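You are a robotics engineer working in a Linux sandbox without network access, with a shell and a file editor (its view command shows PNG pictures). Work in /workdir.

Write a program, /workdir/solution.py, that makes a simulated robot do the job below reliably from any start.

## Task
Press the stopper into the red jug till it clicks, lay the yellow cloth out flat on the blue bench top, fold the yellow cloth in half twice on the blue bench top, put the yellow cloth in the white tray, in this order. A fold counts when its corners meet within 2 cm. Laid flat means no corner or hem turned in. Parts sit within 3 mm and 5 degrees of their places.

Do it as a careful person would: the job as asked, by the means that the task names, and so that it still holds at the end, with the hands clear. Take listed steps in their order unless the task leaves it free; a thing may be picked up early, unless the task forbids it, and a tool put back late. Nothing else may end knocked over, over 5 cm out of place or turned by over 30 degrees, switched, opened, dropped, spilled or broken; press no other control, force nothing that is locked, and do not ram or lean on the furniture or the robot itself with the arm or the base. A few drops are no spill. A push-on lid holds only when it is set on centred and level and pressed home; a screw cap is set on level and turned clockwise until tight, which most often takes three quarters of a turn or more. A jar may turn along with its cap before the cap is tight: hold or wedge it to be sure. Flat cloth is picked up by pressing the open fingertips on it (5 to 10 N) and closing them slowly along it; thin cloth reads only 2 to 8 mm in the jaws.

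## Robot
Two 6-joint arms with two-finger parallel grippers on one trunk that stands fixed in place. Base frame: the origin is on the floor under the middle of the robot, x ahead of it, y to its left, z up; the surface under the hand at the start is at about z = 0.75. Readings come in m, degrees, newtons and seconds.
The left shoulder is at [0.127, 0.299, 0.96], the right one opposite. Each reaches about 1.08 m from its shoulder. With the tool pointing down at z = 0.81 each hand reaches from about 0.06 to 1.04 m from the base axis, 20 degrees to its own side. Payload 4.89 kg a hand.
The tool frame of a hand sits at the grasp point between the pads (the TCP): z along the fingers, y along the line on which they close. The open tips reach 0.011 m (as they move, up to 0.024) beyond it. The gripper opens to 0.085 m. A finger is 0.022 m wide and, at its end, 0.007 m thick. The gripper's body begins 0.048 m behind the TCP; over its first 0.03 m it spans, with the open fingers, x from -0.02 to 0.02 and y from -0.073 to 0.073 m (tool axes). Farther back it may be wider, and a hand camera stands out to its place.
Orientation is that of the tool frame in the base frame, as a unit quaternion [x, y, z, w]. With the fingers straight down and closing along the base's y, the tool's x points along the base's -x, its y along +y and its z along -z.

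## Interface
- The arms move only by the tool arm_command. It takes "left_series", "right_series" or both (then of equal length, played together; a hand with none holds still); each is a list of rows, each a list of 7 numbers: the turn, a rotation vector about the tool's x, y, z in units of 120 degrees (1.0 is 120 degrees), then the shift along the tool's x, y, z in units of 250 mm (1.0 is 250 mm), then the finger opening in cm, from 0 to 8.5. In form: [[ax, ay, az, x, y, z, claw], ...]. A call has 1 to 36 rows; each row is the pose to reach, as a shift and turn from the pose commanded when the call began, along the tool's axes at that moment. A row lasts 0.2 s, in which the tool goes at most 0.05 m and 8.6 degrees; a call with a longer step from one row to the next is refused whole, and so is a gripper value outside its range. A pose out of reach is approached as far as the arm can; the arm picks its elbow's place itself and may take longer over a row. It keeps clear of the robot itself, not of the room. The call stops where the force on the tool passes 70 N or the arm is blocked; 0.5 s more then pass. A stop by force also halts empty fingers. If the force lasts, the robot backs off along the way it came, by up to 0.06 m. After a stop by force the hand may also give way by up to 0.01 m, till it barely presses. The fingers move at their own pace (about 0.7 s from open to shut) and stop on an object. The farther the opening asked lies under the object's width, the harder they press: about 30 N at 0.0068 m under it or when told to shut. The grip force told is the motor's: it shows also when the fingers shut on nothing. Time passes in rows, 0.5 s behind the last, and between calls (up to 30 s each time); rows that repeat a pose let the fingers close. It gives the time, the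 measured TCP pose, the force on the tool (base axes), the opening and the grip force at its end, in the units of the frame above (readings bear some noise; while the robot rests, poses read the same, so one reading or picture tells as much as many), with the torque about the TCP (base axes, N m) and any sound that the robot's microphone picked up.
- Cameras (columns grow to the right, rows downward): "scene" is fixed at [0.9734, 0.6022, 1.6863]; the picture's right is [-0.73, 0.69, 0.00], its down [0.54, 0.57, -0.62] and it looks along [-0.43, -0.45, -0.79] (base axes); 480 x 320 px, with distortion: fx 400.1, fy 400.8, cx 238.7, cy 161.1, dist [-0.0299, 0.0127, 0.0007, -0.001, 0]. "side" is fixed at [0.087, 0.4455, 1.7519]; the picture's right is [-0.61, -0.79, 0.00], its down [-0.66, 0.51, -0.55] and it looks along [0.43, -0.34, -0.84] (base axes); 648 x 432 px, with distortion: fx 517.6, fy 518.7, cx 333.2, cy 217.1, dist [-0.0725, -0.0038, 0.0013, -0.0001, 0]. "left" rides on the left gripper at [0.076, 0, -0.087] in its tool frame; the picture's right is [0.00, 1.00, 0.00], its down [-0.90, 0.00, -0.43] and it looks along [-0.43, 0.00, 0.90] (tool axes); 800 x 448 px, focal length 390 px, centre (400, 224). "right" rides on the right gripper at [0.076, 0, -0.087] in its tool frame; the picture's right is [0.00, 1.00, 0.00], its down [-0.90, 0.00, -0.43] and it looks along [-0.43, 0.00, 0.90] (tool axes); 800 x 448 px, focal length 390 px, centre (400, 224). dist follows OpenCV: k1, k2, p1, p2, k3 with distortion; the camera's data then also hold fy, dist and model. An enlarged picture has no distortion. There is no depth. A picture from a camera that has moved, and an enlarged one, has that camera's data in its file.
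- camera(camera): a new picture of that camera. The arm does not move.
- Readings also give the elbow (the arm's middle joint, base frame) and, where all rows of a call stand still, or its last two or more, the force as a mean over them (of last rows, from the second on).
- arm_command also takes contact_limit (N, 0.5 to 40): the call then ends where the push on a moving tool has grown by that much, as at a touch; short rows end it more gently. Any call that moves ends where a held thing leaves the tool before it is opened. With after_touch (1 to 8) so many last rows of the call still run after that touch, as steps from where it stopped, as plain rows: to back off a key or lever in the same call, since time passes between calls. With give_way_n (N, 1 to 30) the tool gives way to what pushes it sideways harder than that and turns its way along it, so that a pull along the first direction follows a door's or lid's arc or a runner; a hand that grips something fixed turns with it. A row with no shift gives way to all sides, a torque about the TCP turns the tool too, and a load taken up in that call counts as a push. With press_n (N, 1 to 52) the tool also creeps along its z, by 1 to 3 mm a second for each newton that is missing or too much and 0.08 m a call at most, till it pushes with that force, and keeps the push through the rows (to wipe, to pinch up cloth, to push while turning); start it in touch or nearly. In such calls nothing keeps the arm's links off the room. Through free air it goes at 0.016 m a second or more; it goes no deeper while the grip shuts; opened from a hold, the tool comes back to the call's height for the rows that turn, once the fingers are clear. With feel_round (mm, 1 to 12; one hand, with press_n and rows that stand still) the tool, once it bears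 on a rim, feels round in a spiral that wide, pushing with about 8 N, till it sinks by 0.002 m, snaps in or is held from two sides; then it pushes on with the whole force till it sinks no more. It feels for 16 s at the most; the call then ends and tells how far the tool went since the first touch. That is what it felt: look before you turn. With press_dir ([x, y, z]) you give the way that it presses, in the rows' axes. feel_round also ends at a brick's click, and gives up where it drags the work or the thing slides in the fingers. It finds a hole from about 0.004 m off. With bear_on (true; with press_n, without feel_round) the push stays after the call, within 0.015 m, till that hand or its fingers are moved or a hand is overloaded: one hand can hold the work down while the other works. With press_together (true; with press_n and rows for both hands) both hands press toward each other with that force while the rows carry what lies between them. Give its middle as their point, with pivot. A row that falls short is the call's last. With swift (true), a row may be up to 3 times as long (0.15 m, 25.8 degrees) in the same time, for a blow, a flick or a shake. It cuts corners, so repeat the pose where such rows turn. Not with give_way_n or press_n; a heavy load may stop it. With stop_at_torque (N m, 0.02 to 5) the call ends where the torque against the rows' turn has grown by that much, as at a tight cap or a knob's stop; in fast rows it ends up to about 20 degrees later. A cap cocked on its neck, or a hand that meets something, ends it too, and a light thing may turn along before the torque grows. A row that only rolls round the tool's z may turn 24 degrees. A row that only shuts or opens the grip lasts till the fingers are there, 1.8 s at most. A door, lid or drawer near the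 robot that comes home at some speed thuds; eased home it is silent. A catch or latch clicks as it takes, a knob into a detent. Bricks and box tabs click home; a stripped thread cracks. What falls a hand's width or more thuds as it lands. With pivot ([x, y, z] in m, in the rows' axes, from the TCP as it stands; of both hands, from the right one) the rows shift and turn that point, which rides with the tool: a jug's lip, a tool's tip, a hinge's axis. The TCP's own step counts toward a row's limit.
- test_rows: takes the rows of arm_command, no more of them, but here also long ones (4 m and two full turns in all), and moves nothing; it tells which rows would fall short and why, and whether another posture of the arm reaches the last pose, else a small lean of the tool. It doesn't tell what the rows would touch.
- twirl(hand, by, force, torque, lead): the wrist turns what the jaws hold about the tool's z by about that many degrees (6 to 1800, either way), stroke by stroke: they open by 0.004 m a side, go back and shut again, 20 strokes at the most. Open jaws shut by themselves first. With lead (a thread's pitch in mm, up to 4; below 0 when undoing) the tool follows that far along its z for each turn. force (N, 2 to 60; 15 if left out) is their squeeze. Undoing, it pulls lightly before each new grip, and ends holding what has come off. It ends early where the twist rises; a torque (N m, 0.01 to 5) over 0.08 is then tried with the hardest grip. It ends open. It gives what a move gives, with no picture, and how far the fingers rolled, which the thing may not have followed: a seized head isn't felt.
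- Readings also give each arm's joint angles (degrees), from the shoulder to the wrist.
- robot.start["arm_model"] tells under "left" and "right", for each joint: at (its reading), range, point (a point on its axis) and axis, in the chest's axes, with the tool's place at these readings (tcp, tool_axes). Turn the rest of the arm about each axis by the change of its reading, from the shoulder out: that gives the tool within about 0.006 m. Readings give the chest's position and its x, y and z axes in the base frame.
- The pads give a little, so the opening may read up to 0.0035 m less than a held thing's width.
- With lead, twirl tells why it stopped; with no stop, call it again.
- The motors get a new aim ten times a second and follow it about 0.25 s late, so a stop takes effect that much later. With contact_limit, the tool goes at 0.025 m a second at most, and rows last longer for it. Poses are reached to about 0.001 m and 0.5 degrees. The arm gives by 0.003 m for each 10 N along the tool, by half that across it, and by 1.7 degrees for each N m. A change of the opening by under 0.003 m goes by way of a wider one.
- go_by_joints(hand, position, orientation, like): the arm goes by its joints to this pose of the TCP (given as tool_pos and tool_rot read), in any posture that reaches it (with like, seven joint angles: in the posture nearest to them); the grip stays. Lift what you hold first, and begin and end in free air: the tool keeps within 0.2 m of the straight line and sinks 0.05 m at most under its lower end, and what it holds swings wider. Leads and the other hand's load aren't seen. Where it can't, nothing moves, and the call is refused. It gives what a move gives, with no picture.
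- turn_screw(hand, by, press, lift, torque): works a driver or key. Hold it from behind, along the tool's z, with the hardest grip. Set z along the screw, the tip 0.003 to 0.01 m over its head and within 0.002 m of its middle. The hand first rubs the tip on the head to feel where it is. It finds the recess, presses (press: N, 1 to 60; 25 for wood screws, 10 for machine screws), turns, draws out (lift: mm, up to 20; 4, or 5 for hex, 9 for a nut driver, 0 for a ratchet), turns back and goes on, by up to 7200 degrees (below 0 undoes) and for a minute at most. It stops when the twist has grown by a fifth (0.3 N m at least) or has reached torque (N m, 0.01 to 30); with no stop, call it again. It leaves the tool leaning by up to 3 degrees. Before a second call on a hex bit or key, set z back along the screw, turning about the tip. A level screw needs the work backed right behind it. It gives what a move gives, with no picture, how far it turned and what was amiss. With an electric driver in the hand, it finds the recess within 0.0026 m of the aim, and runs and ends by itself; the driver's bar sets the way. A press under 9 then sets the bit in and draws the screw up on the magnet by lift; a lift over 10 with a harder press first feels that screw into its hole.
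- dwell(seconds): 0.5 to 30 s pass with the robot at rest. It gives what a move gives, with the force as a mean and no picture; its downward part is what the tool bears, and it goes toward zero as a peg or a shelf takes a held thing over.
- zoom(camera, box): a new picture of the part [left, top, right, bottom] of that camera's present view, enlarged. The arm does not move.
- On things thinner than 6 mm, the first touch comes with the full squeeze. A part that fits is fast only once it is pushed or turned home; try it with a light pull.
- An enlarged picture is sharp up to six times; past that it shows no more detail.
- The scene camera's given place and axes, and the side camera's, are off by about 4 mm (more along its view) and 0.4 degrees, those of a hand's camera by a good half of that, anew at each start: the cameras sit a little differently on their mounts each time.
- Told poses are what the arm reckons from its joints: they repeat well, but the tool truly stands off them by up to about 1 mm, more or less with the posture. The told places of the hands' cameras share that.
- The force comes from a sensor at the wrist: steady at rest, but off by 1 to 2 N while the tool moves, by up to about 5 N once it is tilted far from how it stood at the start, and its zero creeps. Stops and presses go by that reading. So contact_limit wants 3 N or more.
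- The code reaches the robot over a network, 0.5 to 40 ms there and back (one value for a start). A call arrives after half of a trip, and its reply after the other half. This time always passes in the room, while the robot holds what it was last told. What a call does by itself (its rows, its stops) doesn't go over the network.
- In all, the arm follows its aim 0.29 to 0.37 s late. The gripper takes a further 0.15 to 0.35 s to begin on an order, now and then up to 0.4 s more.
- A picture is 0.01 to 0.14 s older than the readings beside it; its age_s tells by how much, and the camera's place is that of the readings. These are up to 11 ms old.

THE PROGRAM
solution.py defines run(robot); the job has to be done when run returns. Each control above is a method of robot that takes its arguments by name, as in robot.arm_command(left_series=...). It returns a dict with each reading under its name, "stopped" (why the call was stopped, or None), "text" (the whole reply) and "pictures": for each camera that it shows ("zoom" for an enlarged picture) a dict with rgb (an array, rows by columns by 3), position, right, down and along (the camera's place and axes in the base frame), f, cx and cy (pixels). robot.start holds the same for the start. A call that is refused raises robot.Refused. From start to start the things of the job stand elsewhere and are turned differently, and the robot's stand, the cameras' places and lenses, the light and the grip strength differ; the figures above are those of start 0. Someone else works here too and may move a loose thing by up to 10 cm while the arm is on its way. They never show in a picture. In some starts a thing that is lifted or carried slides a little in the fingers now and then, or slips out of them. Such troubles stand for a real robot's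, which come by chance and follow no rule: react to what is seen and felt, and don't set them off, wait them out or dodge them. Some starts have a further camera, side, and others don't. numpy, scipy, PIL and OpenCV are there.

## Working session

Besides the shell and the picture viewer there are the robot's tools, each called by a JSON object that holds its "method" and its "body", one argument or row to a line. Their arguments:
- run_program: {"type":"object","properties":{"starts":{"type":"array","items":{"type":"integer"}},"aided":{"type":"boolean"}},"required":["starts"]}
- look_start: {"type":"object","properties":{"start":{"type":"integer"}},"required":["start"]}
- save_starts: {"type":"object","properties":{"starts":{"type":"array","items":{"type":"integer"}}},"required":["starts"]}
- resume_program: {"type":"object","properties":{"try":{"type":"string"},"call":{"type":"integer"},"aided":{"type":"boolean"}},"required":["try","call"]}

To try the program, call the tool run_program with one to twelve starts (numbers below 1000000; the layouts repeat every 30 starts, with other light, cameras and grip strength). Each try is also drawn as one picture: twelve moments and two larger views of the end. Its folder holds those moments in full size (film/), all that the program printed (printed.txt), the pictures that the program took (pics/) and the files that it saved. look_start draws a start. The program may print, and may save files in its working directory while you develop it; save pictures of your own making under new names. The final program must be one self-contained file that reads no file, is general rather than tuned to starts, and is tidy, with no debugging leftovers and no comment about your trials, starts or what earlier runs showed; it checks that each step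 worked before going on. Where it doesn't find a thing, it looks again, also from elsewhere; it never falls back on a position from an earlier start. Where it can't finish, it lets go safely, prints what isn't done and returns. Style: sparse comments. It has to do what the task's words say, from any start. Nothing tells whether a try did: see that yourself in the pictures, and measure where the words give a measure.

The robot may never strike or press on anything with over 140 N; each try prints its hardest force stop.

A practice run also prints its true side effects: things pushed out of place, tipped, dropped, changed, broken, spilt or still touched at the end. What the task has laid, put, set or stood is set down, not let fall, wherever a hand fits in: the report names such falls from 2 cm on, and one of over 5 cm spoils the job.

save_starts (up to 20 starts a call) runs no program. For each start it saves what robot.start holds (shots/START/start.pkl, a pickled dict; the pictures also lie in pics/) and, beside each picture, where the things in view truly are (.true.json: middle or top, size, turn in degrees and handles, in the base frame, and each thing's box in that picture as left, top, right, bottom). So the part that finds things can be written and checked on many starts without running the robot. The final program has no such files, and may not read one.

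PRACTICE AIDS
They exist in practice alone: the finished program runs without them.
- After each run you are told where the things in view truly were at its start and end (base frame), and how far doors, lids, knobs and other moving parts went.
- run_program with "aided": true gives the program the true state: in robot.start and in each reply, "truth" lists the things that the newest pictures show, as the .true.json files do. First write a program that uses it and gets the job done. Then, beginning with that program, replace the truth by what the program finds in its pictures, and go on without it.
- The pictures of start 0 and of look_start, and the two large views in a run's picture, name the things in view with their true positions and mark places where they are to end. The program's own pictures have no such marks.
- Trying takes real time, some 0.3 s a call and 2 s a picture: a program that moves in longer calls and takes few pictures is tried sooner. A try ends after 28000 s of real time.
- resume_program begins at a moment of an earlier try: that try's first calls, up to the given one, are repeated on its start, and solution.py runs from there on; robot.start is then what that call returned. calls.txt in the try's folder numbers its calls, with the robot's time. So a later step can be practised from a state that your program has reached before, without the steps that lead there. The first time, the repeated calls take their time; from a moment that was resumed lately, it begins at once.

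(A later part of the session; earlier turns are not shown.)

```bash
cd /workdir && cat src/shape.py src/arm.py src/body.py
```

```text
SIDE = 0.335


class Outline:
    """The cloth's outline on the bench, counter-clockwise in steps of 2 mm."""

    STEP = 0.002

    def __init__(self, cams, middle, half, bench, res=0.001, z=BENCH_Z + 0.002):
        m = self.map = Map(cams, middle, half, res, z)
        field = m.seen & inside(m.xy, bench, -0.03)
        core = largest(opened((m.yellow > 0.3) & field, int(0.005 / res) | 1))
        near = cv2.distanceTransform((~core).astype(np.uint8), cv2.DIST_L2, 3) * res < 0.014
        warm = (m.rgb[..., 0] - m.rgb[..., 2]) / (m.light + 8) > 0.17
        jug = opened((m.red > 0.45) & (m.yellow < 0.1), int(0.013 / res) | 1)
        warm &= ~ndimage.binary_dilation(jug, iterations=int(0.003 / res)) & inside(m.xy, bench, 0.004)
        self.mask = ndimage.binary_fill_holes(largest(opened(core | (warm & near & field), 3)))
        self.area = self.mask.sum() * res ** 2
        self.found = self.area > 0.0015
        if not self.found:
            return
        rim = max(cv2.findContours(self.mask.astype(np.uint8), cv2.RETR_EXTERNAL, cv2.CHAIN_APPROX_NONE)[0], key=len)[:, 0, ::-1]
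        if cv2.contourArea(np.ascontiguousarray(rim), True) < 0:
            rim = rim[::-1]
        line = ndimage.gaussian_filter1d(m.place(rim), 1.5, axis=0, mode="wrap")
        run = np.r_[0, np.cumsum(norm(np.diff(line, axis=0)))]
        marks = np.arange(0, run[-1], self.STEP)
        self.points = np.stack([np.interp(marks, run, line[:, k]) for k in (0, 1)], 1)
        hidden = cv2.distanceTransform(np.pad(m.seen, 1).astype(np.uint8), cv2.DIST_L2, 3)[1:-1, 1:-1] * res
        self.cut = ndimage.map_coordinates(hidden, m.cell(self.points).T, order=0) < 0.004
        self.whole = not self.cut.any()
        self.middle = m.xy[self.mask].mean(0)

    def arms(self, length):
        k = int(round(length / self.STEP))
        return np.roll(self.points, -k, 0) - self.points, np.roll(self.points, k, 0) - self.points

    def angle(self, length):
        a, b = self.arms(length)
        return np.degrees(np.arctan2(a[:, 0] * b[:, 1] - a[:, 1] * b[:, 0], (a * b).sum(1))) % 360

    def inward(self, i, length=0.024):
        a, _ = self.arms(length)
        return turned(unit(a[i]), self.angle(length)[i] / 2)

    def covers(self, xy):
        return ndimage.map_coordinates(self.mask.astype(np.uint8), self.map.cell(np.atleast_2d(xy)).T, order=0) > 0

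    def stretch(self, i, first, last):
        return self.points[np.arange(i + first, i + last, 1 if last > first else -1) % len(self.points)]

    def tips(self):
        """Indices of the convex corners."""
        sharp = (self.angle(0.012) + self.angle(0.024)) / 2
        peak = (sharp == ndimage.minimum_filter1d(sharp, 17, mode="wrap")) & (sharp < 150)
        return np.flatnonzero(peak & (ndimage.maximum_filter1d(self.cut, 9, mode="wrap") == 0))

    def hems(self, i, length=0.04):
        """Lines fitted to both sides of a tip: where they meet, their directions and how rough they are."""
        lines = []
        for sign in (1, -1):
            p = self.stretch(i, 3 * sign, int(length / self.STEP) * sign)
            _, s, axes = np.linalg.svd(p - p.mean(0), full_matrices=False)
            lines.append((p.mean(0), axes[0] * np.sign(axes[0] @ (p[-1] - p[0])), s[1] / np.sqrt(len(p))))
        (p, a, ra), (q, b, rb) = lines
        t = np.linalg.lstsq(np.c_[a, -b], q - p, rcond=0.05)[0]
        return p + t[0] * a, a, b, max(ra, rb)

    def cornerness(self, i):
        """How much a tip looks like one of the cloth's own corners, 0 to 1."""
        meet, a, b, rough = self.hems(i, 0.026)
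        spread = bearing(b) - bearing(a)
        off = spread % 360 - 88
        blunt = norm(self.stretch(i, -4, 5) - meet).min()
        return float(np.exp(-(off / (16 if off > 0 else 30)) ** 2 - (max(blunt - 0.002, 0) / 0.002) ** 2 - (rough / 0.0012) ** 2))

    def grip(self, i, toward, overlap, corner=False):
        """Where to pinch by this point of the outline: along a corner's hem, else across the edge."""
        if corner or self.cornerness(i) > 0.3:
            meet, a, b, _ = self.hems(i, 0.045)
            hem, across = (a, turned(a, 90)) if a @ toward > b @ toward else (b, turned(b, -90))
            if norm(meet - self.points[i]) > 0.005:
                meet = self.points[i]
            return dict(tip=meet, hem=hem, axis=hem, xy=meet + 0.03 * hem + (overlap - 0.011) * across, jaws=4.0)
        return dict(tip=self.points[i], axis=self.inward(i), xy=self.points[i] + 0.028 * self.inward(i), jaws=4.0)

    def quad(self):
        """The four corners of the rectangle that the outline comes nearest to, each side fitted by itself."""
        box = cv2.boxPoints(cv2.minAreaRect(self.points.astype(np.float32))).astype(float)
        if cv2.contourArea(box.astype(np.float32), True) < 0:
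            box = box[::-1]
        ends = [norm(self.points - c).argmin() for c in box]
        lines = []
        for i, j in zip(ends, np.roll(ends, -1)):
            n = max((j - i) % len(self.points), 8)
            p = self.stretch(i, n // 8, n - n // 8)
            vx, vy, x, y = cv2.fitLine(p.astype(np.float32), cv2.DIST_L1, 0, 1e-4, 1e-3).ravel()
            lines.append((np.array([x, y]), np.array([vx, vy])))
        corners = []
        for (p, a), (q, b) in zip(lines[-1:] + lines, lines):
            corners.append(p + a * np.linalg.lstsq(np.c_[a, -b], q - p, rcond=0.05)[0][0])
        return np.array(corners, float)


class Arm:
    """Joint model of one arm, for reach and clearance checks."""

    def __init__(self, start, hand):
        m = start["arm_model"][hand]
        chest, axes = np.array(start["chest position"]), np.array(start["chest axes"])
        self.keep = [i for i, r in enumerate(m["range"]) if r[1] > r[0]]
        self.at = np.radians(m["at"])[self.keep]
        self.range = np.radians(m["range"])[self.keep]
        self.point = np.array(m["point"])[self.keep] @ axes + chest
        self.axis = np.array([unit(a) for a in np.array(m["axis"])[self.keep] @ axes])
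        self.tcp = np.array(m["tcp"]) @ axes + chest
        self.tool = Rotation.from_quat(start[hand + "_tool_rot"]).as_matrix()
        self.cross = np.array([np.cross(np.eye(3), a) for a in self.axis])

    def forward(self, q):
        R, t = np.eye(3), np.zeros(3)
        points, axes = [], []
        for p, a, K, d in zip(self.point, self.axis, self.cross, q - self.at):
            points.append(R @ p + t)
            axes.append(R @ a)
            R = R @ (np.eye(3) + np.sin(d) * K + (1 - np.cos(d)) * K @ K)
            t = points[-1] - R @ p
        return R @ self.tcp + t, R @ self.tool, np.array(points), np.array(axes)

    def solve(self, p, r, q):
        goal = r.as_matrix()
        for _ in range(40):
            tcp, R, points, axes = self.forward(q)
            err = np.r_[p - tcp, 0.3 * cv2.Rodrigues(goal @ R.T)[0].ravel()]
            if np.linalg.norm(err) < 5e-4:
                return q if q[2] > np.radians(14) and abs(np.sin(q[4])) > 0.25 else None
            J = np.vstack([np.cross(axes, tcp - points).T, 0.3 * axes.T])
            dq = J.T @ np.linalg.solve(J @ J.T + 1e-4 * np.eye(6), err)
            q = np.clip(q + dq * min(1, 0.4 / np.abs(dq).max()), self.range[:, 0], self.range[:, 1])
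        return None

    def spheres(self, q, claw):
        """Rows of x, y, z and radius that cover the arm from the elbow down."""
        tcp, R, points, _ = self.forward(q)
        elbow, wrist1, wrist2 = points[2:5]
        hub = tcp - 0.242 * R[:, 2]
        balls = [(*(elbow + (wrist1 - elbow) * t), 0.045) for t in np.linspace(0, 1, 8)]
        balls += [(*elbow, 0.07), (*wrist1, 0.055), (*(wrist1 + wrist2) / 2, 0.045), (*wrist2, 0.048), (*hub, 0.048)]
        balls += [(*(tcp - d * R[:, 2]), 0.043) for d in (0.09, 0.13, 0.18)]
        balls += [(*(tcp + R @ [0.076, 0, -0.087]), 0.032)]
        for side in (-1, 1):
            balls += [(*(tcp + R @ [0, side * (claw / 200 + out), z]), r)
                      for out, z, r in ((0.004, 0.01, 0.013), (0.014, -0.02, 0.018), (0.012, -0.05, 0.022))]
        return np.array(balls)


class Failed(Exception):
    pass


class Unsafe(Failed):
    pass


class Body:
    """Motion in the base frame. A pose is (position, (yaw, pitch, roll), claw in cm)."""

    def __init__(self, robot):
        self.robot = robot
        self.now = robot.start
        self.claw = {h: 8.5 for h in HANDS}
        self.arms = {h: Arm(robot.start, h) for h in HANDS}
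        self.bench = None
        self.tray = None
        self.jug = None
        self.handle = None

    def pos(self, hand):
        return np.array(self.now[hand + "_tool_pos"], float)

    def rot(self, hand):
        return Rotation.from_quat(self.now[hand + "_tool_rot"])

    def gap(self, hand):
        return float(self.now[hand + "_finger_gap"])

    def force(self, hand):
        return np.array(self.now[hand + "_contact_force"], float)

    def joints(self, hand):
        return np.radians(self.now[hand + "_joint angles"])[self.arms[hand].keep]

    def attitude(self, hand):
        """Yaw, pitch and roll, with the yaw counted as the wrist has wound it."""
        a, q = angles(self.rot(hand)), np.degrees(self.joints(hand))
        wound = (q[0] - q[5]) * self.arms[hand].axis[0, 2]
        a[0] = wound + wrap(a[0] - wound)
        return a

    def solve(self, hand, p, a):
        a, q = np.r_[a, 0, 0][:3], self.joints(hand)
        q[5] = q[0] - np.radians(a[0]) * self.arms[hand].axis[0, 2]
        return self.arms[hand].solve(p, down(*a), q)

    def call(self, name, **args):
        reply = getattr(self.robot, name)(**args)
        if "left_tool_pos" in reply:
            self.now = reply
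        return reply

    def look(self, camera):
        return Cam(self.call("camera", camera=camera)["pictures"][camera], self.claw.get(camera))

    def zoom(self, camera, box):
        return Cam(self.call("zoom", camera=camera, box=[int(round(b)) for b in box])["pictures"]["zoom"])

    def rows(self, hand, poses):
        p0, r0 = self.pos(hand), self.rot(hand).inv()
        return [[*((r0 * down(*a)).as_rotvec(degrees=True) / 120).tolist(), *(r0.apply(p - p0) / 0.25).tolist(), float(c)]
                for p, a, c in poses]

    def play(self, tracks, **options):
        n = len(next(iter(tracks.values())))
        for i in range(0, n, 36):
            part = {h: t[i:i + 36] for h, t in tracks.items()}
            reply = self.call("arm_command", **{h + "_series": self.rows(h, t) for h, t in part.items()}, **options)
            for h, t in part.items():
                self.claw[h] = t[-1][2]
            if reply["stopped"]:
                break
        return reply

    def plan(self, legs, step=0.042, turn=7.5):
        """Cuts legs, each {hand: pose} with None for 'as it is', into rows."""
        state = {h: (self.pos(h), self.attitude(h), self.claw[h]) for h in HANDS if any(h in leg for leg in legs)}
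        tracks = {h: [] for h in state}
        for leg in legs:
            goal, n = {}, leg.get("rows", 1)
            for h, old in state.items():
                p, a, c = (o if v is None else v for o, v in zip(old, tuple(leg.get(h, ())) + (None,) * 3))
                goal[h] = (np.array(p, float), np.r_[a, 0, 0][:3].astype(float), c)
                n = max(n, norm(goal[h][0] - old[0]) / leg.get("step", step), norm(goal[h][1] - old[1]) / turn)
            n = int(np.ceil(n))
            for h, (p0, a0, c0) in state.items():
                p1, a1, c1 = goal[h]
                for t in np.arange(1, n + 1) / n:
                    tracks[h].append((p0 + (p1 - p0) * t, a0 + (a1 - a0) * t, c0 + (c1 - c0) * t if leg.get("ease") else c1))
                tracks[h] += [tracks[h][-1]] * leg.get("rest", 0)
            state = goal
        return tracks

    def room(self, balls, near=None):
        """The least gap between these spheres and the walls or the jug."""
        p, r = balls[:, :3], balls[:, 3]
        gaps = [1.0]
        if self.bench is not None:
            gaps += [(p[:, 1] - r - self.bench[0, 1]).min() + 0.01, (self.bench[1, 0] - p[:, 0] - r).min() - 0.02]
        if self.tray is not None and near != "tray":
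            middle, half, turn = self.tray[:3]
            out = norm(np.maximum(np.abs(turned(p[:, :2] - middle, -turn)) - half, 0))
            gaps.append((np.hypot(out, np.maximum(p[:, 2] - TRAY_RIM, 0)) - r).min() - 0.004)
        if self.jug is not None and near != "jug":
            posts = [(self.jug, 0.037, JUG_TOP - 0.07), (self.jug, 0.028, JUG_TOP - 0.025)]
            if self.handle is None:
                posts += [(self.jug, 0.065, JUG_TOP - 0.065)]
            else:
                posts += [(self.jug + d * heading(self.handle), 0.016, JUG_TOP - 0.03) for d in (0.047, -0.03)]
            for xy, radius, top in posts:
                gaps.append((np.hypot(norm(p[:, :2] - xy), np.maximum(p[:, 2] - top, 0)) - radius - r).min())
        return min(gaps)

    def safe(self, tracks, near=None, margin=0.006):
        """Whether all rows are in reach and clear of the walls, the jug and the other arm."""
        q = {h: self.joints(h) for h in HANDS}
        balls = {h: self.arms[h].spheres(q[h], self.claw[h]) for h in HANDS}

        def gap():
            a, b = balls.values()
            between = (norm(a[:, None, :3] - b[None, :, :3]) - a[:, None, 3] - b[None, :, 3]).min()
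            return min(between - 0.01, *(self.room(balls[h], near) for h in tracks))

        least = min(margin, gap() - 0.002)
        for row in zip(*tracks.values()):
            for h, (p, a, claw) in zip(tracks, row):
                q[h] = self.arms[h].solve(p, down(*a), q[h])
                if q[h] is None:
                    self.why = ("reach", h, p, a)
                    return False
                balls[h] = self.arms[h].spheres(q[h], claw)
            if gap() < least:
                self.why = ("gap", gap(), [self.room(balls[h], near) for h in tracks], row)
                return False
        return True

    def go(self, *legs, step=0.042, turn=7.5, near=None, **options):
        tracks = self.plan(legs, step, turn)
        if not self.safe(tracks, near):
            raise Unsafe("no clear way for the arm", self.why)
        return self.play(tracks, **options)

    def move(self, hand, p=None, a=None, claw=None, rows=1, rest=0, **options):
        return self.go({hand: (p, a, claw), "rows": rows, "rest": rest}, **options)

    def within_reach(self, hand, p, a):
        """The point, drawn toward the shoulder as far as the arm needs."""
        arm, p = self.arms[hand], np.array(p, float)
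        for _ in range(30):
            q = self.solve(hand, p, a)
            if q is not None and q[2] > np.radians(20):
                break
            p[:2] += 0.012 * unit(arm.point[0, :2] - p[:2])
        return p

    def route(self, goals, then=(), floor=BENCH_Z + 0.11):
        """Legs that bring the hands to their goals over whatever stands between, or None."""
        for height in (floor, JUG_TOP + 0.05, JUG_TOP + 0.11):
            for turn_late in (False, True):
                rise, cross = {}, {}
                for h, (p, a, claw) in goals.items():
                    here, now = self.pos(h), self.attitude(h)
                    a = now if a is None else a
                    if here[2] < height - 0.005 and (norm(here[:2] - p[:2]) > 0.02 or abs(now[0] - np.ravel(a)[0]) > 10):
                        rise[h] = (self.within_reach(h, at(here, height), now),)
                        cross[h] = (self.within_reach(h, at(p, max(height, p[2])), a), None if turn_late else a, claw)
                    elif here[2] >= height - 0.005:
                        cross[h] = (self.within_reach(h, at(p, max(height, p[2])), a), None if turn_late else a, claw)
                legs = [leg for leg in (rise, cross) if leg] + [dict(goals, rest=1)]
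                if self.safe(self.plan(legs + list(then))):
                    return legs
        return None

    def travel(self, goals, **options):
        legs = self.route(goals, **options)
        if legs is None:
            raise Unsafe("no clear way for the arm", self.why)
        return self.go(*legs)
```

```bash
cd /workdir && cat src/jug.py src/dbg.py src/e2.py
```

```text
class Bench(Body):
    """Finds the things on the bench."""

    def __init__(self, robot):
        super().__init__(robot)
        self.views = []
        self.lens_error = np.zeros(2)
        self.stoppered = False

    def aside(self, hand):
        y = 0.5 if hand == "left" else max(self.bench[0, 1] + 0.15, -0.48)
        return np.array([0.46, y, JUG_TOP + 0.11]), (0, 0, 0), 8.5

    def survey(self, ahead=0.64, left=0.0):
        goals = {"left": (np.array([ahead, 0.27 + left, 1.2]), (0, -22), 8.5),
                 "right": (np.array([ahead, -0.14 + min(left, 0) / 2, 1.2]), (0, -22), 8.5)}
        self.travel({h: (self.within_reach(h, p, a), a, c) for h, (p, a, c) in goals.items()})
        self.views = [self.look(h) for h in HANDS]
        return self.views

    def search(self, find, what):
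        """Looks from one place after another till find makes something of the pictures."""
        for place in (None, (0.64, 0), (0.52, 0.13), (0.76, 0.1), (0.52, -0.12), (0.76, -0.1)):
            try:
                views = self.views if place is None else self.survey(*place)
            except Unsafe:
                continue
            for cam in views:
                found = find(cam)
                if found is not None:
                    return found
        raise Failed(f"the {what} was not found")

    def overview(self):
        first = [Cam(self.robot.start["pictures"][h], 8.5) for h in HANDS]
        self.bench = self.search(lambda cam: find_bench(first + self.views), "blue bench top")

        def tray(cam):
            found = find_tray(cam, self.bench)
            return found if found is not None and found[1].min() > 0.08 else None

        self.tray = self.search(tray, "white tray")


class JugWork(Bench):
    HAND = "left"

    def free_yaw(self, xy, z, claw, prefer=0.0):
        """The yaw nearest to the preferred one that leaves the most room at this place."""
        arm, options = self.arms[self.HAND], []
        for yaw in np.arange(-135, 136, 15.0):
            q = self.solve(self.HAND, at(xy, z), yaw)
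            if q is not None:
                options.append((min(self.room(arm.spheres(q, claw)), 0.035) - 0.00005 * abs(yaw - prefer), yaw))
        if not options:
            raise Failed("the stopper is out of reach")
        return max(options)[1]

    def over_jug(self, xy, yaw):
        self.travel({self.HAND: (at(xy, JUG_TOP + 0.08), yaw, 8.5)})
        return self.look(self.HAND)

    def find_neck(self, cam, near):
        if not self.stoppered:
            return find_mouth(cam, near)
        xy, score = find_stopper(cam, near, 0.13, JUG_TOP - STOPPER_H)
        return xy if score > 0.6 else None

    def locate_jug(self):
        """Looks at the mouth from two opposite sides, which also tells how the camera sits."""
        hand = self.HAND
        for _ in range(4):
            def red(cam):
                return max(filter(None, (find_red(c, self.bench) for c in self.views)), key=lambda f: f[1], default=None)

            guess = self.search(red, "red jug")[0]
            self.views, self.jug, self.handle = [], guess, None
            self.travel({hand: (at(guess, JUG_TOP + 0.08), -90, 8.5), "right": self.aside("right")})
            first = self.look(hand)
            mouth = self.find_neck(first, guess)
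            if mouth is not None and norm(mouth - guess) > 0.035:
                first = self.over_jug(mouth, -90)
                mouth = self.find_neck(first, mouth)
            if mouth is None:
                continue
            second = self.over_jug(self.pos(hand)[:2] + 2 * (mouth - self.pos(hand)[:2]), 90)
            again = self.find_neck(second, mouth)
            if again is not None and norm(again - mouth) < 0.016:
                self.jug = (mouth + again) / 2
                self.lens_error = turned((again - mouth) / 2, -90)
                self.handle = find_handle([first, second], self.jug)
                return
        raise Failed("the jug's mouth was not found")

    def seen_at(self, xy):
        return xy - turned(self.lens_error, self.attitude(self.HAND)[0])

    def stopper_in_view(self, cam):
        xy, score = find_stopper(cam, self.bench.mean(0), (self.bench[1] - self.bench[0]) / 2, bench=self.bench)
        return xy if score > 0.7 else None

    def take_stopper(self, xy):
        hand, grip_z = self.HAND, BENCH_Z + STOPPER_H + 0.001
        for _ in range(5):
            yaw = self.free_yaw(xy, grip_z, 7.5, self.attitude(hand)[0])
            self.travel({hand: (at(xy, BENCH_Z + 0.12), yaw, 7.5)})
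            found, score = find_stopper(self.look(hand), xy, 0.12, bench=self.bench)
            if score < 0.7:
                self.views = []
                xy = self.search(self.stopper_in_view, "stopper")
                continue
            moved, xy = norm(found - xy) > 0.02, self.seen_at(found)
            if moved:
                continue
            self.go({hand: (at(xy, grip_z + 0.04),)}, {hand: (at(xy, grip_z),), "step": 0.014})
            self.move(hand, claw=3.8)
            if abs(self.gap(hand) - 2 * STOPPER_R) < 0.005:
                return
            self.go({hand: (None, None, 7.5)}, {hand: (at(xy, BENCH_Z + 0.12),)})
        raise Failed("the stopper could not be picked up")

    def set_stopper(self):
        """Sets the held stopper into the mouth; False if it was lost on the way."""
        hand = self.HAND
        seat = self.pos(hand)[2] - BENCH_Z + MOUTH_Z - 0.004
        self.move(hand, at(self.pos(hand), seat + 0.08))
        for _ in range(4):
            if self.gap(hand) < STOPPER_R:
                return False
            self.move(hand, at(self.jug, seat + 0.08), rest=1, near="jug")
            mouth = find_mouth(self.look(hand), self.jug)
            self.log("mouth", None if mouth is None else self.seen_at(mouth) - self.jug)
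            if mouth is None or norm(self.seen_at(mouth) - self.jug) < 0.003:
                break
            if norm(self.seen_at(mouth) - self.jug) > 0.008:
                self.handle = None
            self.jug = self.seen_at(mouth)
        self.move(hand, at(self.jug, seat + 0.014), rest=1, near="jug")
        self.move(hand, at(self.jug, seat - 0.012), step=0.003, contact_limit=4, near="jug")
        self.log("touch", self.pos(hand)[2] - seat)
        self.move(hand, claw=6.5, near="jug")
        self.stoppered = True
        return True

    def push_stopper(self):
        """Presses on the stopper with the shut fingertips; True once it has clicked home."""
        hand = self.HAND
        self.go({hand: (at(self.jug, JUG_TOP + 0.04),)}, {hand: (None, None, 0.0)}, near="jug")
        heard = self.move(hand, at(self.jug, JUG_TOP + 0.012), step=0.004, contact_limit=4, near="jug")["text"]
        heard += self.move(hand, rows=5, press_n=25, near="jug")["text"]
        self.log("top", self.pos(hand)[2], "snap" in heard)
        self.move(hand, at(self.jug, JUG_TOP + 0.08), None, 8.5, near="jug")
        return "snap" in heard

    def move_jug(self, way):
        hand = self.HAND
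        yaw = wrap(self.handle, 180)
        grip_z = BENCH_Z + 0.175
        self.over_jug(self.jug, yaw)
        self.move(hand, at(self.jug, grip_z), step=0.025, near="jug", rest=1)
        self.move(hand, claw=3.0, near="jug")
        self.go({hand: (at(self.jug, grip_z + 0.008),)}, *({hand: (at(xy, grip_z + 0.008),)} for xy in way), step=0.03, near="jug")
        self.move(hand, at(way[-1], grip_z - 0.004), step=0.003, contact_limit=4, near="jug")
        self.log("jug down", self.pos(hand)[2] - grip_z)
        self.go({hand: (None, None, 8.5)}, {hand: (at(way[-1], JUG_TOP + 0.08),)}, near="jug")
        self.jug = np.array(way[-1])

    def park_jug(self):
        self.home = self.jug.copy()
        x = self.bench[0, 0] + 0.065
        self.move_jug([(min(x + 0.02, self.jug[0]), self.jug[1]), (x, self.bench[1, 1] - 0.07)])

import time as _time, pickle as _pickle, json as _json
_T0 = _time.time()
def truth(reply, name):
    for x in reply.get("truth") or []:
        if x["name"] == name: return x
def save(name, cams):
    one = lambda cam: dict(rgb=cam.rgb, position=cam.pos, right=cam.R[0], down=cam.R[1], along=cam.R[2], f=cam.K[0,0], fy=cam.K[1,1], cx=cam.K[0,2], cy=cam.K[1,2], dist=cam.dist, jaws=cam.jaws)
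    _pickle.dump([one(c) for c in cams] if isinstance(cams, list) else one(cams), open(name + ".pkl", "wb"))
np.set_printoptions(precision=4, suppress=True, linewidth=200)
def _log(self, *a):
    with open("log.txt", "a") as f:
        print(f"[{self.now['time']:.1f} {_time.time()-_T0:.0f}s c{self.ncall}]", *a, file=f)
Body.log = _log
Body.ncall = 0
_call = Body.call
def _call2(self, name, **args):
    r = _call(self, name, **args)
    self.ncall += 1
    extra = [l for l in r["text"].split("\n") if not l.startswith(("left_", "right_", "chest", "time", "left joints", "right joints"))]
    with open("log.txt", "a") as f:
        if name in ("camera", "zoom"):
            print(f"      c{self.ncall} {name} {args}", file=f)
        else:
            hs = [h for h in HANDS if h + "_series" in args]
            print(f"      c{self.ncall} t{r['time']:.1f}", {k: v for k, v in args.items() if "series" not in k}, *[f"{h[0]}:{len(args[h+'_series'])} p{self.pos(h)} a{angles(self.rot(h)).round(0)} f{self.force(h)} g{self.gap(h)} {r[h+'_gripper_force']}" for h in hs], [e[:170] for e in extra] or "", file=f)
    if r.get("truth"):
        with open("truth.jsonl", "a") as f: print(_json.dumps(dict(call=self.ncall, name=name, truth=r["truth"])), file=f)
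    return r
Body.call = _call2
def guarded(f):
    def run(robot):
        import traceback
        try: f(robot)
        except Exception:
            open("log.txt", "a").write(traceback.format_exc()); print("EXC")
    return run
def resumed(robot, layout):
    st = _pickle.load(open(f"/workdir/shots/{layout}/start.pkl", "rb"))
    class R:
        start = st
        Refused = robot.Refused
        def __getattr__(self, k): return getattr(robot, k)
    b = ClothWork(R())
    b.now = robot.start
    b.claw = {h: min(round(b.gap(h) * 100, 1), 8.5) if b.gap(h) > 0.01 else 0.0 for h in HANDS}
    return b

@guarded
def run(robot):
    b = ClothWork(robot)
    b.overview()
    heap = max((Outline(c, b.bench.mean(0), (0.4, 0.65), b.bench, 0.002) for c in b.views), key=lambda s: s.area)
    s = b.search(b.stopper_in_view, "stopper")
    b.locate_jug()
    b.take_stopper(s)
    b.set_stopper(); b.push_stopper()
    if b.handle is None: b.locate_jug()
    b.park_jug()
    b.choose_site()
    b.log(b.bench, b.tray, b.site)
    b.trail(b.view(heap.middle))
    rng = np.random.default_rng(int(robot.start["left_tool_pos"][0] * 1e4))
    for n in range(7):
        shape = b.view(b.site)
        b.is_flat(shape)
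        b.overlap = rng.choice([0.006, 0.01, 0.015]); v = (rng.choice([0, 30]), rng.choice([0.003, 0.018]), rng.choice([0, 0.03]))
        b.log("VAR", b.overlap, *v)
        if not b.spread(shape, *v): b.trail(shape)
    b.is_flat(b.view(b.site))
```

```bash
cd /workdir && cat src/cloth.py; cat rv.py t4.py lib.py
```

```text
TOUCH_Z = BENCH_Z + 0.025
SIGN = {"left": 1, "right": -1}


class ClothWork(JugWork):
    def choose_site(self):
        self.tray_side = self.tray[0][1] + self.tray[1].max()
        self.site = np.array([max(self.bench[0, 0] + 0.03, 0.5) + SIDE / 2, max(self.tray_side + 0.25, -0.02)])

    def view(self, middle, hand="left", half=0.32):
        other = HANDS[hand == "left"]
        p = self.within_reach(hand, at(middle + [-0.13, 0.02 * SIGN[hand]], 1.2), 0)
        self.travel({hand: (p, (0, 0, 0), 8.5), other: self.aside(other)})
        cams = [self.look(hand)]
        shape = Outline(cams, middle, half, self.bench)
        for pitch in (16, -16):
            if not shape.found or ((shape.points[shape.cut, 0] - p[0] - 0.05) * pitch > 0).any():
                self.move(hand, p + [0.0016 * pitch, 0, 0.0017 * pitch], (0, pitch), rest=1)
                cams.append(self.look(hand))
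                shape = Outline(cams, middle, half, self.bench)
        self.log("view", shape.area / SIDE ** 2, shape.whole, shape.middle)
        save(f"view{self.ncall:03d}", cams)
        return shape

    def best_yaw(self, hand, xy, axis, turn=0.0):
        """Of the yaws that close the fingers along this axis, the one that suits the wrist now and after the turn."""
        best = -10 * SIGN[hand]
        options = wrap(bearing(axis) - 90, 180) + np.array([-180, 0, 180])
        return min(options, key=lambda y: abs(y + turn - best) + 3 * max(abs(y - best) - 130, 0))

    def closer(self, hand, grip):
        """The grip, set right by a look from just above it; None if the cloth is not there."""
        cam = self.look(hand)
        save(f"hover{self.ncall:03d}{hand}", cam)
        shape = Outline(cam, grip["tip"], 0.08, self.bench, 0.0005)
        if not shape.found:
            return None
        offset = -turned(self.lens_error, self.attitude(hand)[0]) * (hand == self.HAND)
        if "hem" in grip:
            tips = [i for i in shape.tips() if norm(shape.points[i] - grip["tip"]) < 0.015]
            if tips:
                i = max(tips, key=shape.cornerness)
                new = shape.grip(i, grip["hem"], self.overlap, True)
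                self.log("closer", hand, new["tip"] - grip["tip"], new["xy"] - grip["xy"], offset, "tip", new["tip"] + offset)
                if norm(new["xy"] - grip["xy"]) < 0.015:
                    return dict(grip, xy=new["xy"] + offset)
        return grip

    def pinch(self, grips, press=9):
        self.travel({h: (at(g["xy"], TOUCH_Z + 0.07), g["yaw"], g["jaws"]) for h, g in grips.items()})
        grips = {h: self.closer(h, g) or g for h, g in grips.items()}
        self.go({h: (at(g["xy"], TOUCH_Z + 0.03),) for h, g in grips.items()}, {"step": 0.012, **{h: (at(g["xy"], TOUCH_Z + 0.005),) for h, g in grips.items()}})
        self.go({"rows": 4, **{h: () for h in grips}}, {"rows": 2, "ease": True, **{h: (None, None, 0.0) for h in grips}}, press_n=press)
        weak = [h for h in grips if self.now[h + "_gripper_force"] < 6 and self.gap(h) < 0.004]
        if weak:
            self.go({h: (None, None, 0.55) for h in weak}, {h: (None, None, 0.0) for h in weak}, press_n=3)
        self.log("pinched", [(self.gap(h), self.now[h + "_gripper_force"]) for h in grips], weak)
        self.go({"step": 0.015, **{h: (self.pos(h) + 0.04 * UP,) for h in grips}})
        self.log("lifted", [(self.gap(h), self.now[h + "_gripper_force"]) for h in grips], self.now["stopped"])
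        for h in grips: save(f"held{self.ncall + 1:03d}{h}", self.look(h))

    def release(self, hands, jaws=4.0, sweep=np.zeros(3)):
        self.go({h: (None, None, jaws) for h in hands})
        self.go({"step": 0.015, **{h: (self.pos(h) + sweep + 0.002 * UP,) for h in hands}}, {"step": 0.025, **{h: (self.pos(h) + sweep + 0.05 * UP,) for h in hands}})

    def trail(self, shape):
        """Lifts the cloth by one tip and draws it out along the bench."""
        hand = "left"
        for i in sorted(shape.tips(), key=shape.cornerness, reverse=True):
            inward = shape.inward(i)
            xy = shape.points[i] + 0.033 * inward
            yaw = self.best_yaw(hand, xy, inward)
            if self.route({hand: (at(xy, TOUCH_Z + 0.07), yaw, 4)}, [{hand: (at(xy, TOUCH_Z),)}]):
                break
        self.log("trail from", xy, shape.cornerness(i))
        self.pinch({hand: dict(tip=shape.points[i], xy=xy, yaw=yaw, jaws=4.0)})
        end = self.within_reach(hand, at((self.site[0] - 0.02, self.site[1] - 0.13), TOUCH_Z + 0.06), 0)
        start = self.within_reach(hand, at(end[:2] + [0, 0.45], 1.19), 0)
        self.go({hand: (self.within_reach(hand, at(xy, 1.1), yaw),)}, {hand: (start, 0)},
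                {hand: (at(end, TOUCH_Z + 0.006),), "step": 0.03})
        self.release([hand])

    def pick_pair(self, shape):
        tips = shape.tips()
        rated = [(i, shape.cornerness(i)) for i in tips]
        rated += [(i, -0.1) for i in np.flatnonzero(shape.angle(0.03) < 178)[::12] if not shape.cut[i]]
        pairs = []
        for n, (i, ci) in enumerate(rated):
            for j, cj in rated[:n]:
                d = norm(shape.points[i] - shape.points[j])
                far = (shape.points[i, 0] + shape.points[j, 0]) / 2 - shape.middle[0]
                if 0.17 < d < 0.41:
                    pairs.append((ci + cj + ci * cj - 5 * max(SIDE - 0.02 - d, 0) - 30 * max(d - SIDE - 0.015, 0) + 8 * far * (shape.area > 0.7 * SIDE ** 2), i, j))
        return sorted(pairs, reverse=True)

    def spread(self, shape, pitch, height, sweep):
        top = TOUCH_Z + SIDE
        hang_x, end_x = self.site[0] + SIDE / 2 + 0.035, self.site[0] - SIDE / 2 + 0.015
        for score, i, j in self.pick_pair(shape)[:30]:
            if shape.points[i, 1] < shape.points[j, 1]:
                i, j = j, i
            along = unit(shape.points[i] - shape.points[j])
            turn = wrap(90 - bearing(along))
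            grips, final = {}, {}
            for h, k in (("left", i), ("right", j)):
                g = grips[h] = shape.grip(k, -SIGN[h] * along, self.overlap)
                twist = wrap(bearing(along) - bearing(g["axis"]), 90)
                g["yaw"] = self.best_yaw(h, g["xy"], g["axis"], turn + twist)
                final[h] = g["yaw"] + turn + twist
            width = max(norm(grips["left"]["xy"] - grips["right"]["xy"]) - 0.005, 0.2)
            mid = (grips["left"]["xy"] + grips["right"]["xy"]) / 2
            legs = []
            for t in (0.25, 0.5, 0.75, 1):
                c = mid + (np.array([hang_x, self.site[1]]) - mid) * t * t
                half = turned(along, turn * t) * width / 2
                z = TOUCH_Z + 0.04 + (top - TOUCH_Z - 0.04) * min(1, 1.3 * t)
                legs.append({h: (at(c + s * half, z), (grips[h]["yaw"] + (final[h] - grips[h]["yaw"]) * t, 30 * min(1, 1.6 * t))) for h, s in SIGN.items()})
            hover = {h: (at(g["xy"], TOUCH_Z + 0.07), g["yaw"], g["jaws"]) for h, g in grips.items()}
            if self.route(hover, [{h: (at(g["xy"], TOUCH_Z),) for h, g in grips.items()}] + legs):
                break
        else:
            return False
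        self.log("spread", round(score, 2), shape.points[i], shape.points[j], round(shape.cornerness(i), 2), round(shape.cornerness(j), 2), ["hem" in g for g in grips.values()])
        self.pinch(grips)
        self.go(*legs)
        wide = {h: (at((hang_x, self.site[1] + s * 0.21), top),) for h, s in SIGN.items()}
        taut = self.go(wide, step=0.005, contact_limit=3)["stopped"]
        if taut:
            width = norm(self.pos("left") - self.pos("right"))
        self.log("taut", bool(taut), width, self.force("left"), self.force("right"))
        self.look("scene")
        half = width / 2 - 0.005
        y = max(self.site[1], self.tray_side + 0.1 + half)

        def both(x, z, pitch):
            return {h: (at((x, y + s * half), z), (final[h], pitch)) for h, s in SIGN.items()}

        self.go(both(hang_x, top, 30), both(end_x + 0.01, TOUCH_Z + 0.03, pitch), dict(both(end_x, TOUCH_Z + height, pitch), step=0.012), step=0.03)
        for h in HANDS: save(f"down{self.ncall + 1:03d}{h}", self.look(h))
        self.release(HANDS, 4.0, np.array([-sweep, 0, 0]))
        return True

    def is_flat(self, shape):
        q = shape.quad()
        sides = norm(q - np.roll(q, 1, 0))
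        gaps = np.array([norm(shape.points - c).min() for c in q])
        self.log("flat?", sides, gaps, shape.area / SIDE ** 2)
        return sides.min() > SIDE - 0.02 and gaps.max() < 0.01 and shape.area > 0.92 * SIDE ** 2

    def fold(self, shape, variant):
        q = shape.quad()
        q = q[np.argsort(q[:, 0])]
        near, far = (dict(zip(HANDS, c[np.argsort(-c[:, 1])])) for c in (q[:2], q[2:]))
        back = unit(near["left"] + near["right"] - far["left"] - far["right"])
        along = unit(far["left"] - far["right"])
        grips, ends = {}, {}
        for h, s in SIGN.items():
            if variant == 2:
                xy = far[h] + back * 0.0 - s * along * 0.028
                grips[h] = (xy, self.best_yaw(h, xy, along), 4.0)
                ends[h] = near[h] - back * 0.012 - s * along * 0.028
            else:
                xy = far[h] + back * 0.014 - s * along * 0.012
                grips[h] = (xy, self.best_yaw(h, xy, back), 4.5)
                ends[h] = near[h] - back * 0.035 - s * along * 0.012
        self.log("fold", variant, near, far)
        self.pinch(grips)
        pitch = 0 if variant == 0 else 35
        lean = 0.0245 * np.array([-np.sin(np.radians(pitch)), 0, np.cos(np.radians(pitch)) - 1 + 0.4 * np.sin(np.radians(pitch))])
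        self.go({h: (at(grips[h][0] * 0.6 + ends[h] * 0.4, TOUCH_Z + 0.12),) for h in HANDS},
                {h: (at(grips[h][0] * 0.4 + ends[h] * 0.6, TOUCH_Z + 0.12), (grips[h][1], pitch / 2)) for h in HANDS},
                {h: (at(ends[h], TOUCH_Z + 0.02) + lean, (grips[h][1], pitch)) for h in HANDS}, step=0.025)
        for h in HANDS: save(f"over{self.ncall + 1:03d}{h}", self.look(h))
        self.go({h: (at(ends[h], TOUCH_Z + 0.007) + lean,) for h in HANDS})
        self.release(HANDS, 3.0 if pitch == 0 else 1.5 if variant == 1 else 3.0, at(back, 0) * 0.04 + 0.0001 * pitch * UP)

    def fold_again(self, shape, variant):
        q = shape.quad()
        q = q[np.argsort(q[:, 1])]
        hand = "left"
        start, goal = q[2:].mean(0), q[:2].mean(0)
        way = unit(goal - start)
        xy, end = start + 0.014 * way, goal - 0.035 * way
        yaw = self.best_yaw(hand, xy, way)
        self.log("fold2", q)
        self.pinch({hand: (xy, yaw, 4.5)})
        self.go({hand: (at(xy * 0.6 + end * 0.4, TOUCH_Z + 0.12),)}, {hand: (at(xy * 0.4 + end * 0.6, TOUCH_Z + 0.12),)}, {hand: (at(end, TOUCH_Z + 0.025),)}, step=0.025)
        save(f"over{self.ncall + 1:03d}{hand}", self.look(hand))
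        self.go({hand: (at(end, TOUCH_Z + 0.01),)})
        self.release([hand], 3.0, at(way, 0) * 0.04)
# montage of the views of runs: python3 rv.py 009 [cols] [w]
from t2 import *
def truths(d):
    T={}
    if os.path.exists(d+'/truth.jsonl'):
        for l in open(d+'/truth.jsonl'):
            j=json.loads(l)
            for t in j['truth']:
                if t['name']=='yellow cloth': T[j['call']]=t
    return T
def benchof(d):
    s=int(d.split('start')[1])%30; b=np.array(things(s)['blue bench top']['top'][:2]); return np.array([b-[.345,.605],b+[.345,.605]])
if __name__=='__main__':
    ims=[];L=[]
    for d in sorted(glob.glob(f'runs/{sys.argv[1]}*')):
        T=truths(d); bench=benchof(d)
        for f in sorted(glob.glob(d+'/view*.pkl')):
            n=int(f[-7:-4]); cam=load(f); t=T.get(n)
            sh=Outline(cam,bench.mean(0),(0.4,0.65),bench,0.004)
            if not sh.found: continue
            sh=Outline(cam,sh.middle,0.25,bench)
            ims.append(draw(sh,t and t['own_corners'])); L.append(f"{d.split('start')[1]} c{n} {t and t['lies_open']}")
    mont(ims,int(sys.argv[2]),w=int(sys.argv[3]),labels=L)
from rv import *
def crop(run,n,xy=None,half=0.06,res=0.0004,k=None):
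    d='runs/'+run; T=truths(d); cam=load(f'{d}/view{n:03d}.pkl'); t=T[n]
    if k is not None: xy=t['own_corners'][k]
    m=Map(cam,xy,half,res,0.752); im=np.ascontiguousarray(m.rgb.clip(0,255).astype(np.uint8))
    for p in t['own_corners']:
        c=tuple(int(v) for v in m.cell(np.array(p))[::-1]); cv2.drawMarker(im,c,(255,0,255),cv2.MARKER_CROSS,10); cv2.putText(im,f"{(p[2]-.75)*1000:.0f}",(c[0]+5,c[1]),0,0.45,(255,255,255))
    return im
if __name__=='__main__':
    ims=[];L=[]
    for run,n in eval(sys.argv[1]):
        for k in range(4): ims.append(crop(run,n,k=k,half=0.05,res=0.0004)); L.append(f'{run[9:]} c{n} k{k}')
    mont(ims,8,w=230,labels=L)
import pickle, cv2, numpy as np, glob, json, os, sys
exec(open('/workdir/src/base.py').read()); exec(open('/workdir/src/arm.py').read())
exec(open("/workdir/src/see.py").read()); exec(open("/workdir/src/shape.py").read())
def load(p):
    d=pickle.load(open(p,'rb'))
    one=lambda d: Cam(d, d.get('jaws', 8.5 if d['rgb'].shape[1]==800 and abs(d['f']-390)<20 else None))
    return [one(x) for x in d] if isinstance(d,list) else one(d)
np.set_printoptions(precision=3,suppress=True,linewidth=200)
def start(s): return pickle.load(open(f'/workdir/shots/{s}/start.pkl','rb'))
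def things(s):
    T={}
    for f in glob.glob(f'/workdir/shots/{s}/pics/*.true.json'):
        for t in json.load(open(f))['things']: T[t['name']]=t
    return T
def tri(cs,ps):
    A=np.zeros((3,3));b=np.zeros(3)
    for c,p in zip(cs,ps):
        r=c.rays(np.array(p,float)); M=np.eye(3)-np.outer(r,r); A+=M;b+=M@c.pos
    return np.linalg.solve(A,b)
def mont(ims, cols, out='/workdir/v/a.jpg', w=None, labels=None):
    ims=[i if i.ndim==3 else np.dstack([i]*3) for i in ims]
    if w: ims=[cv2.resize(i,(w,int(i.shape[0]*w/i.shape[1])),interpolation=cv2.INTER_AREA if i.shape[1]>w else cv2.INTER_CUBIC) for i in ims]
    H=max(i.shape[0] for i in ims); W=max(i.shape[1] for i in ims)
    rows=(len(ims)+cols-1)//cols
    M=np.zeros((rows*H,cols*W,3),np.uint8)
    for k,i in enumerate(ims):
        i=np.ascontiguousarray(i).copy()
        if labels: cv2.putText(i,str(labels[k]),(4,16),0,0.5,(255,255,255),1,cv2.LINE_AA)
        M[k//cols*H:k//cols*H+i.shape[0],k%cols*W:k%cols*W+i.shape[1]]=i
    cv2.imwrite(out,M[:,:,::-1],[cv2.IMWRITE_JPEG_QUALITY,90])
```

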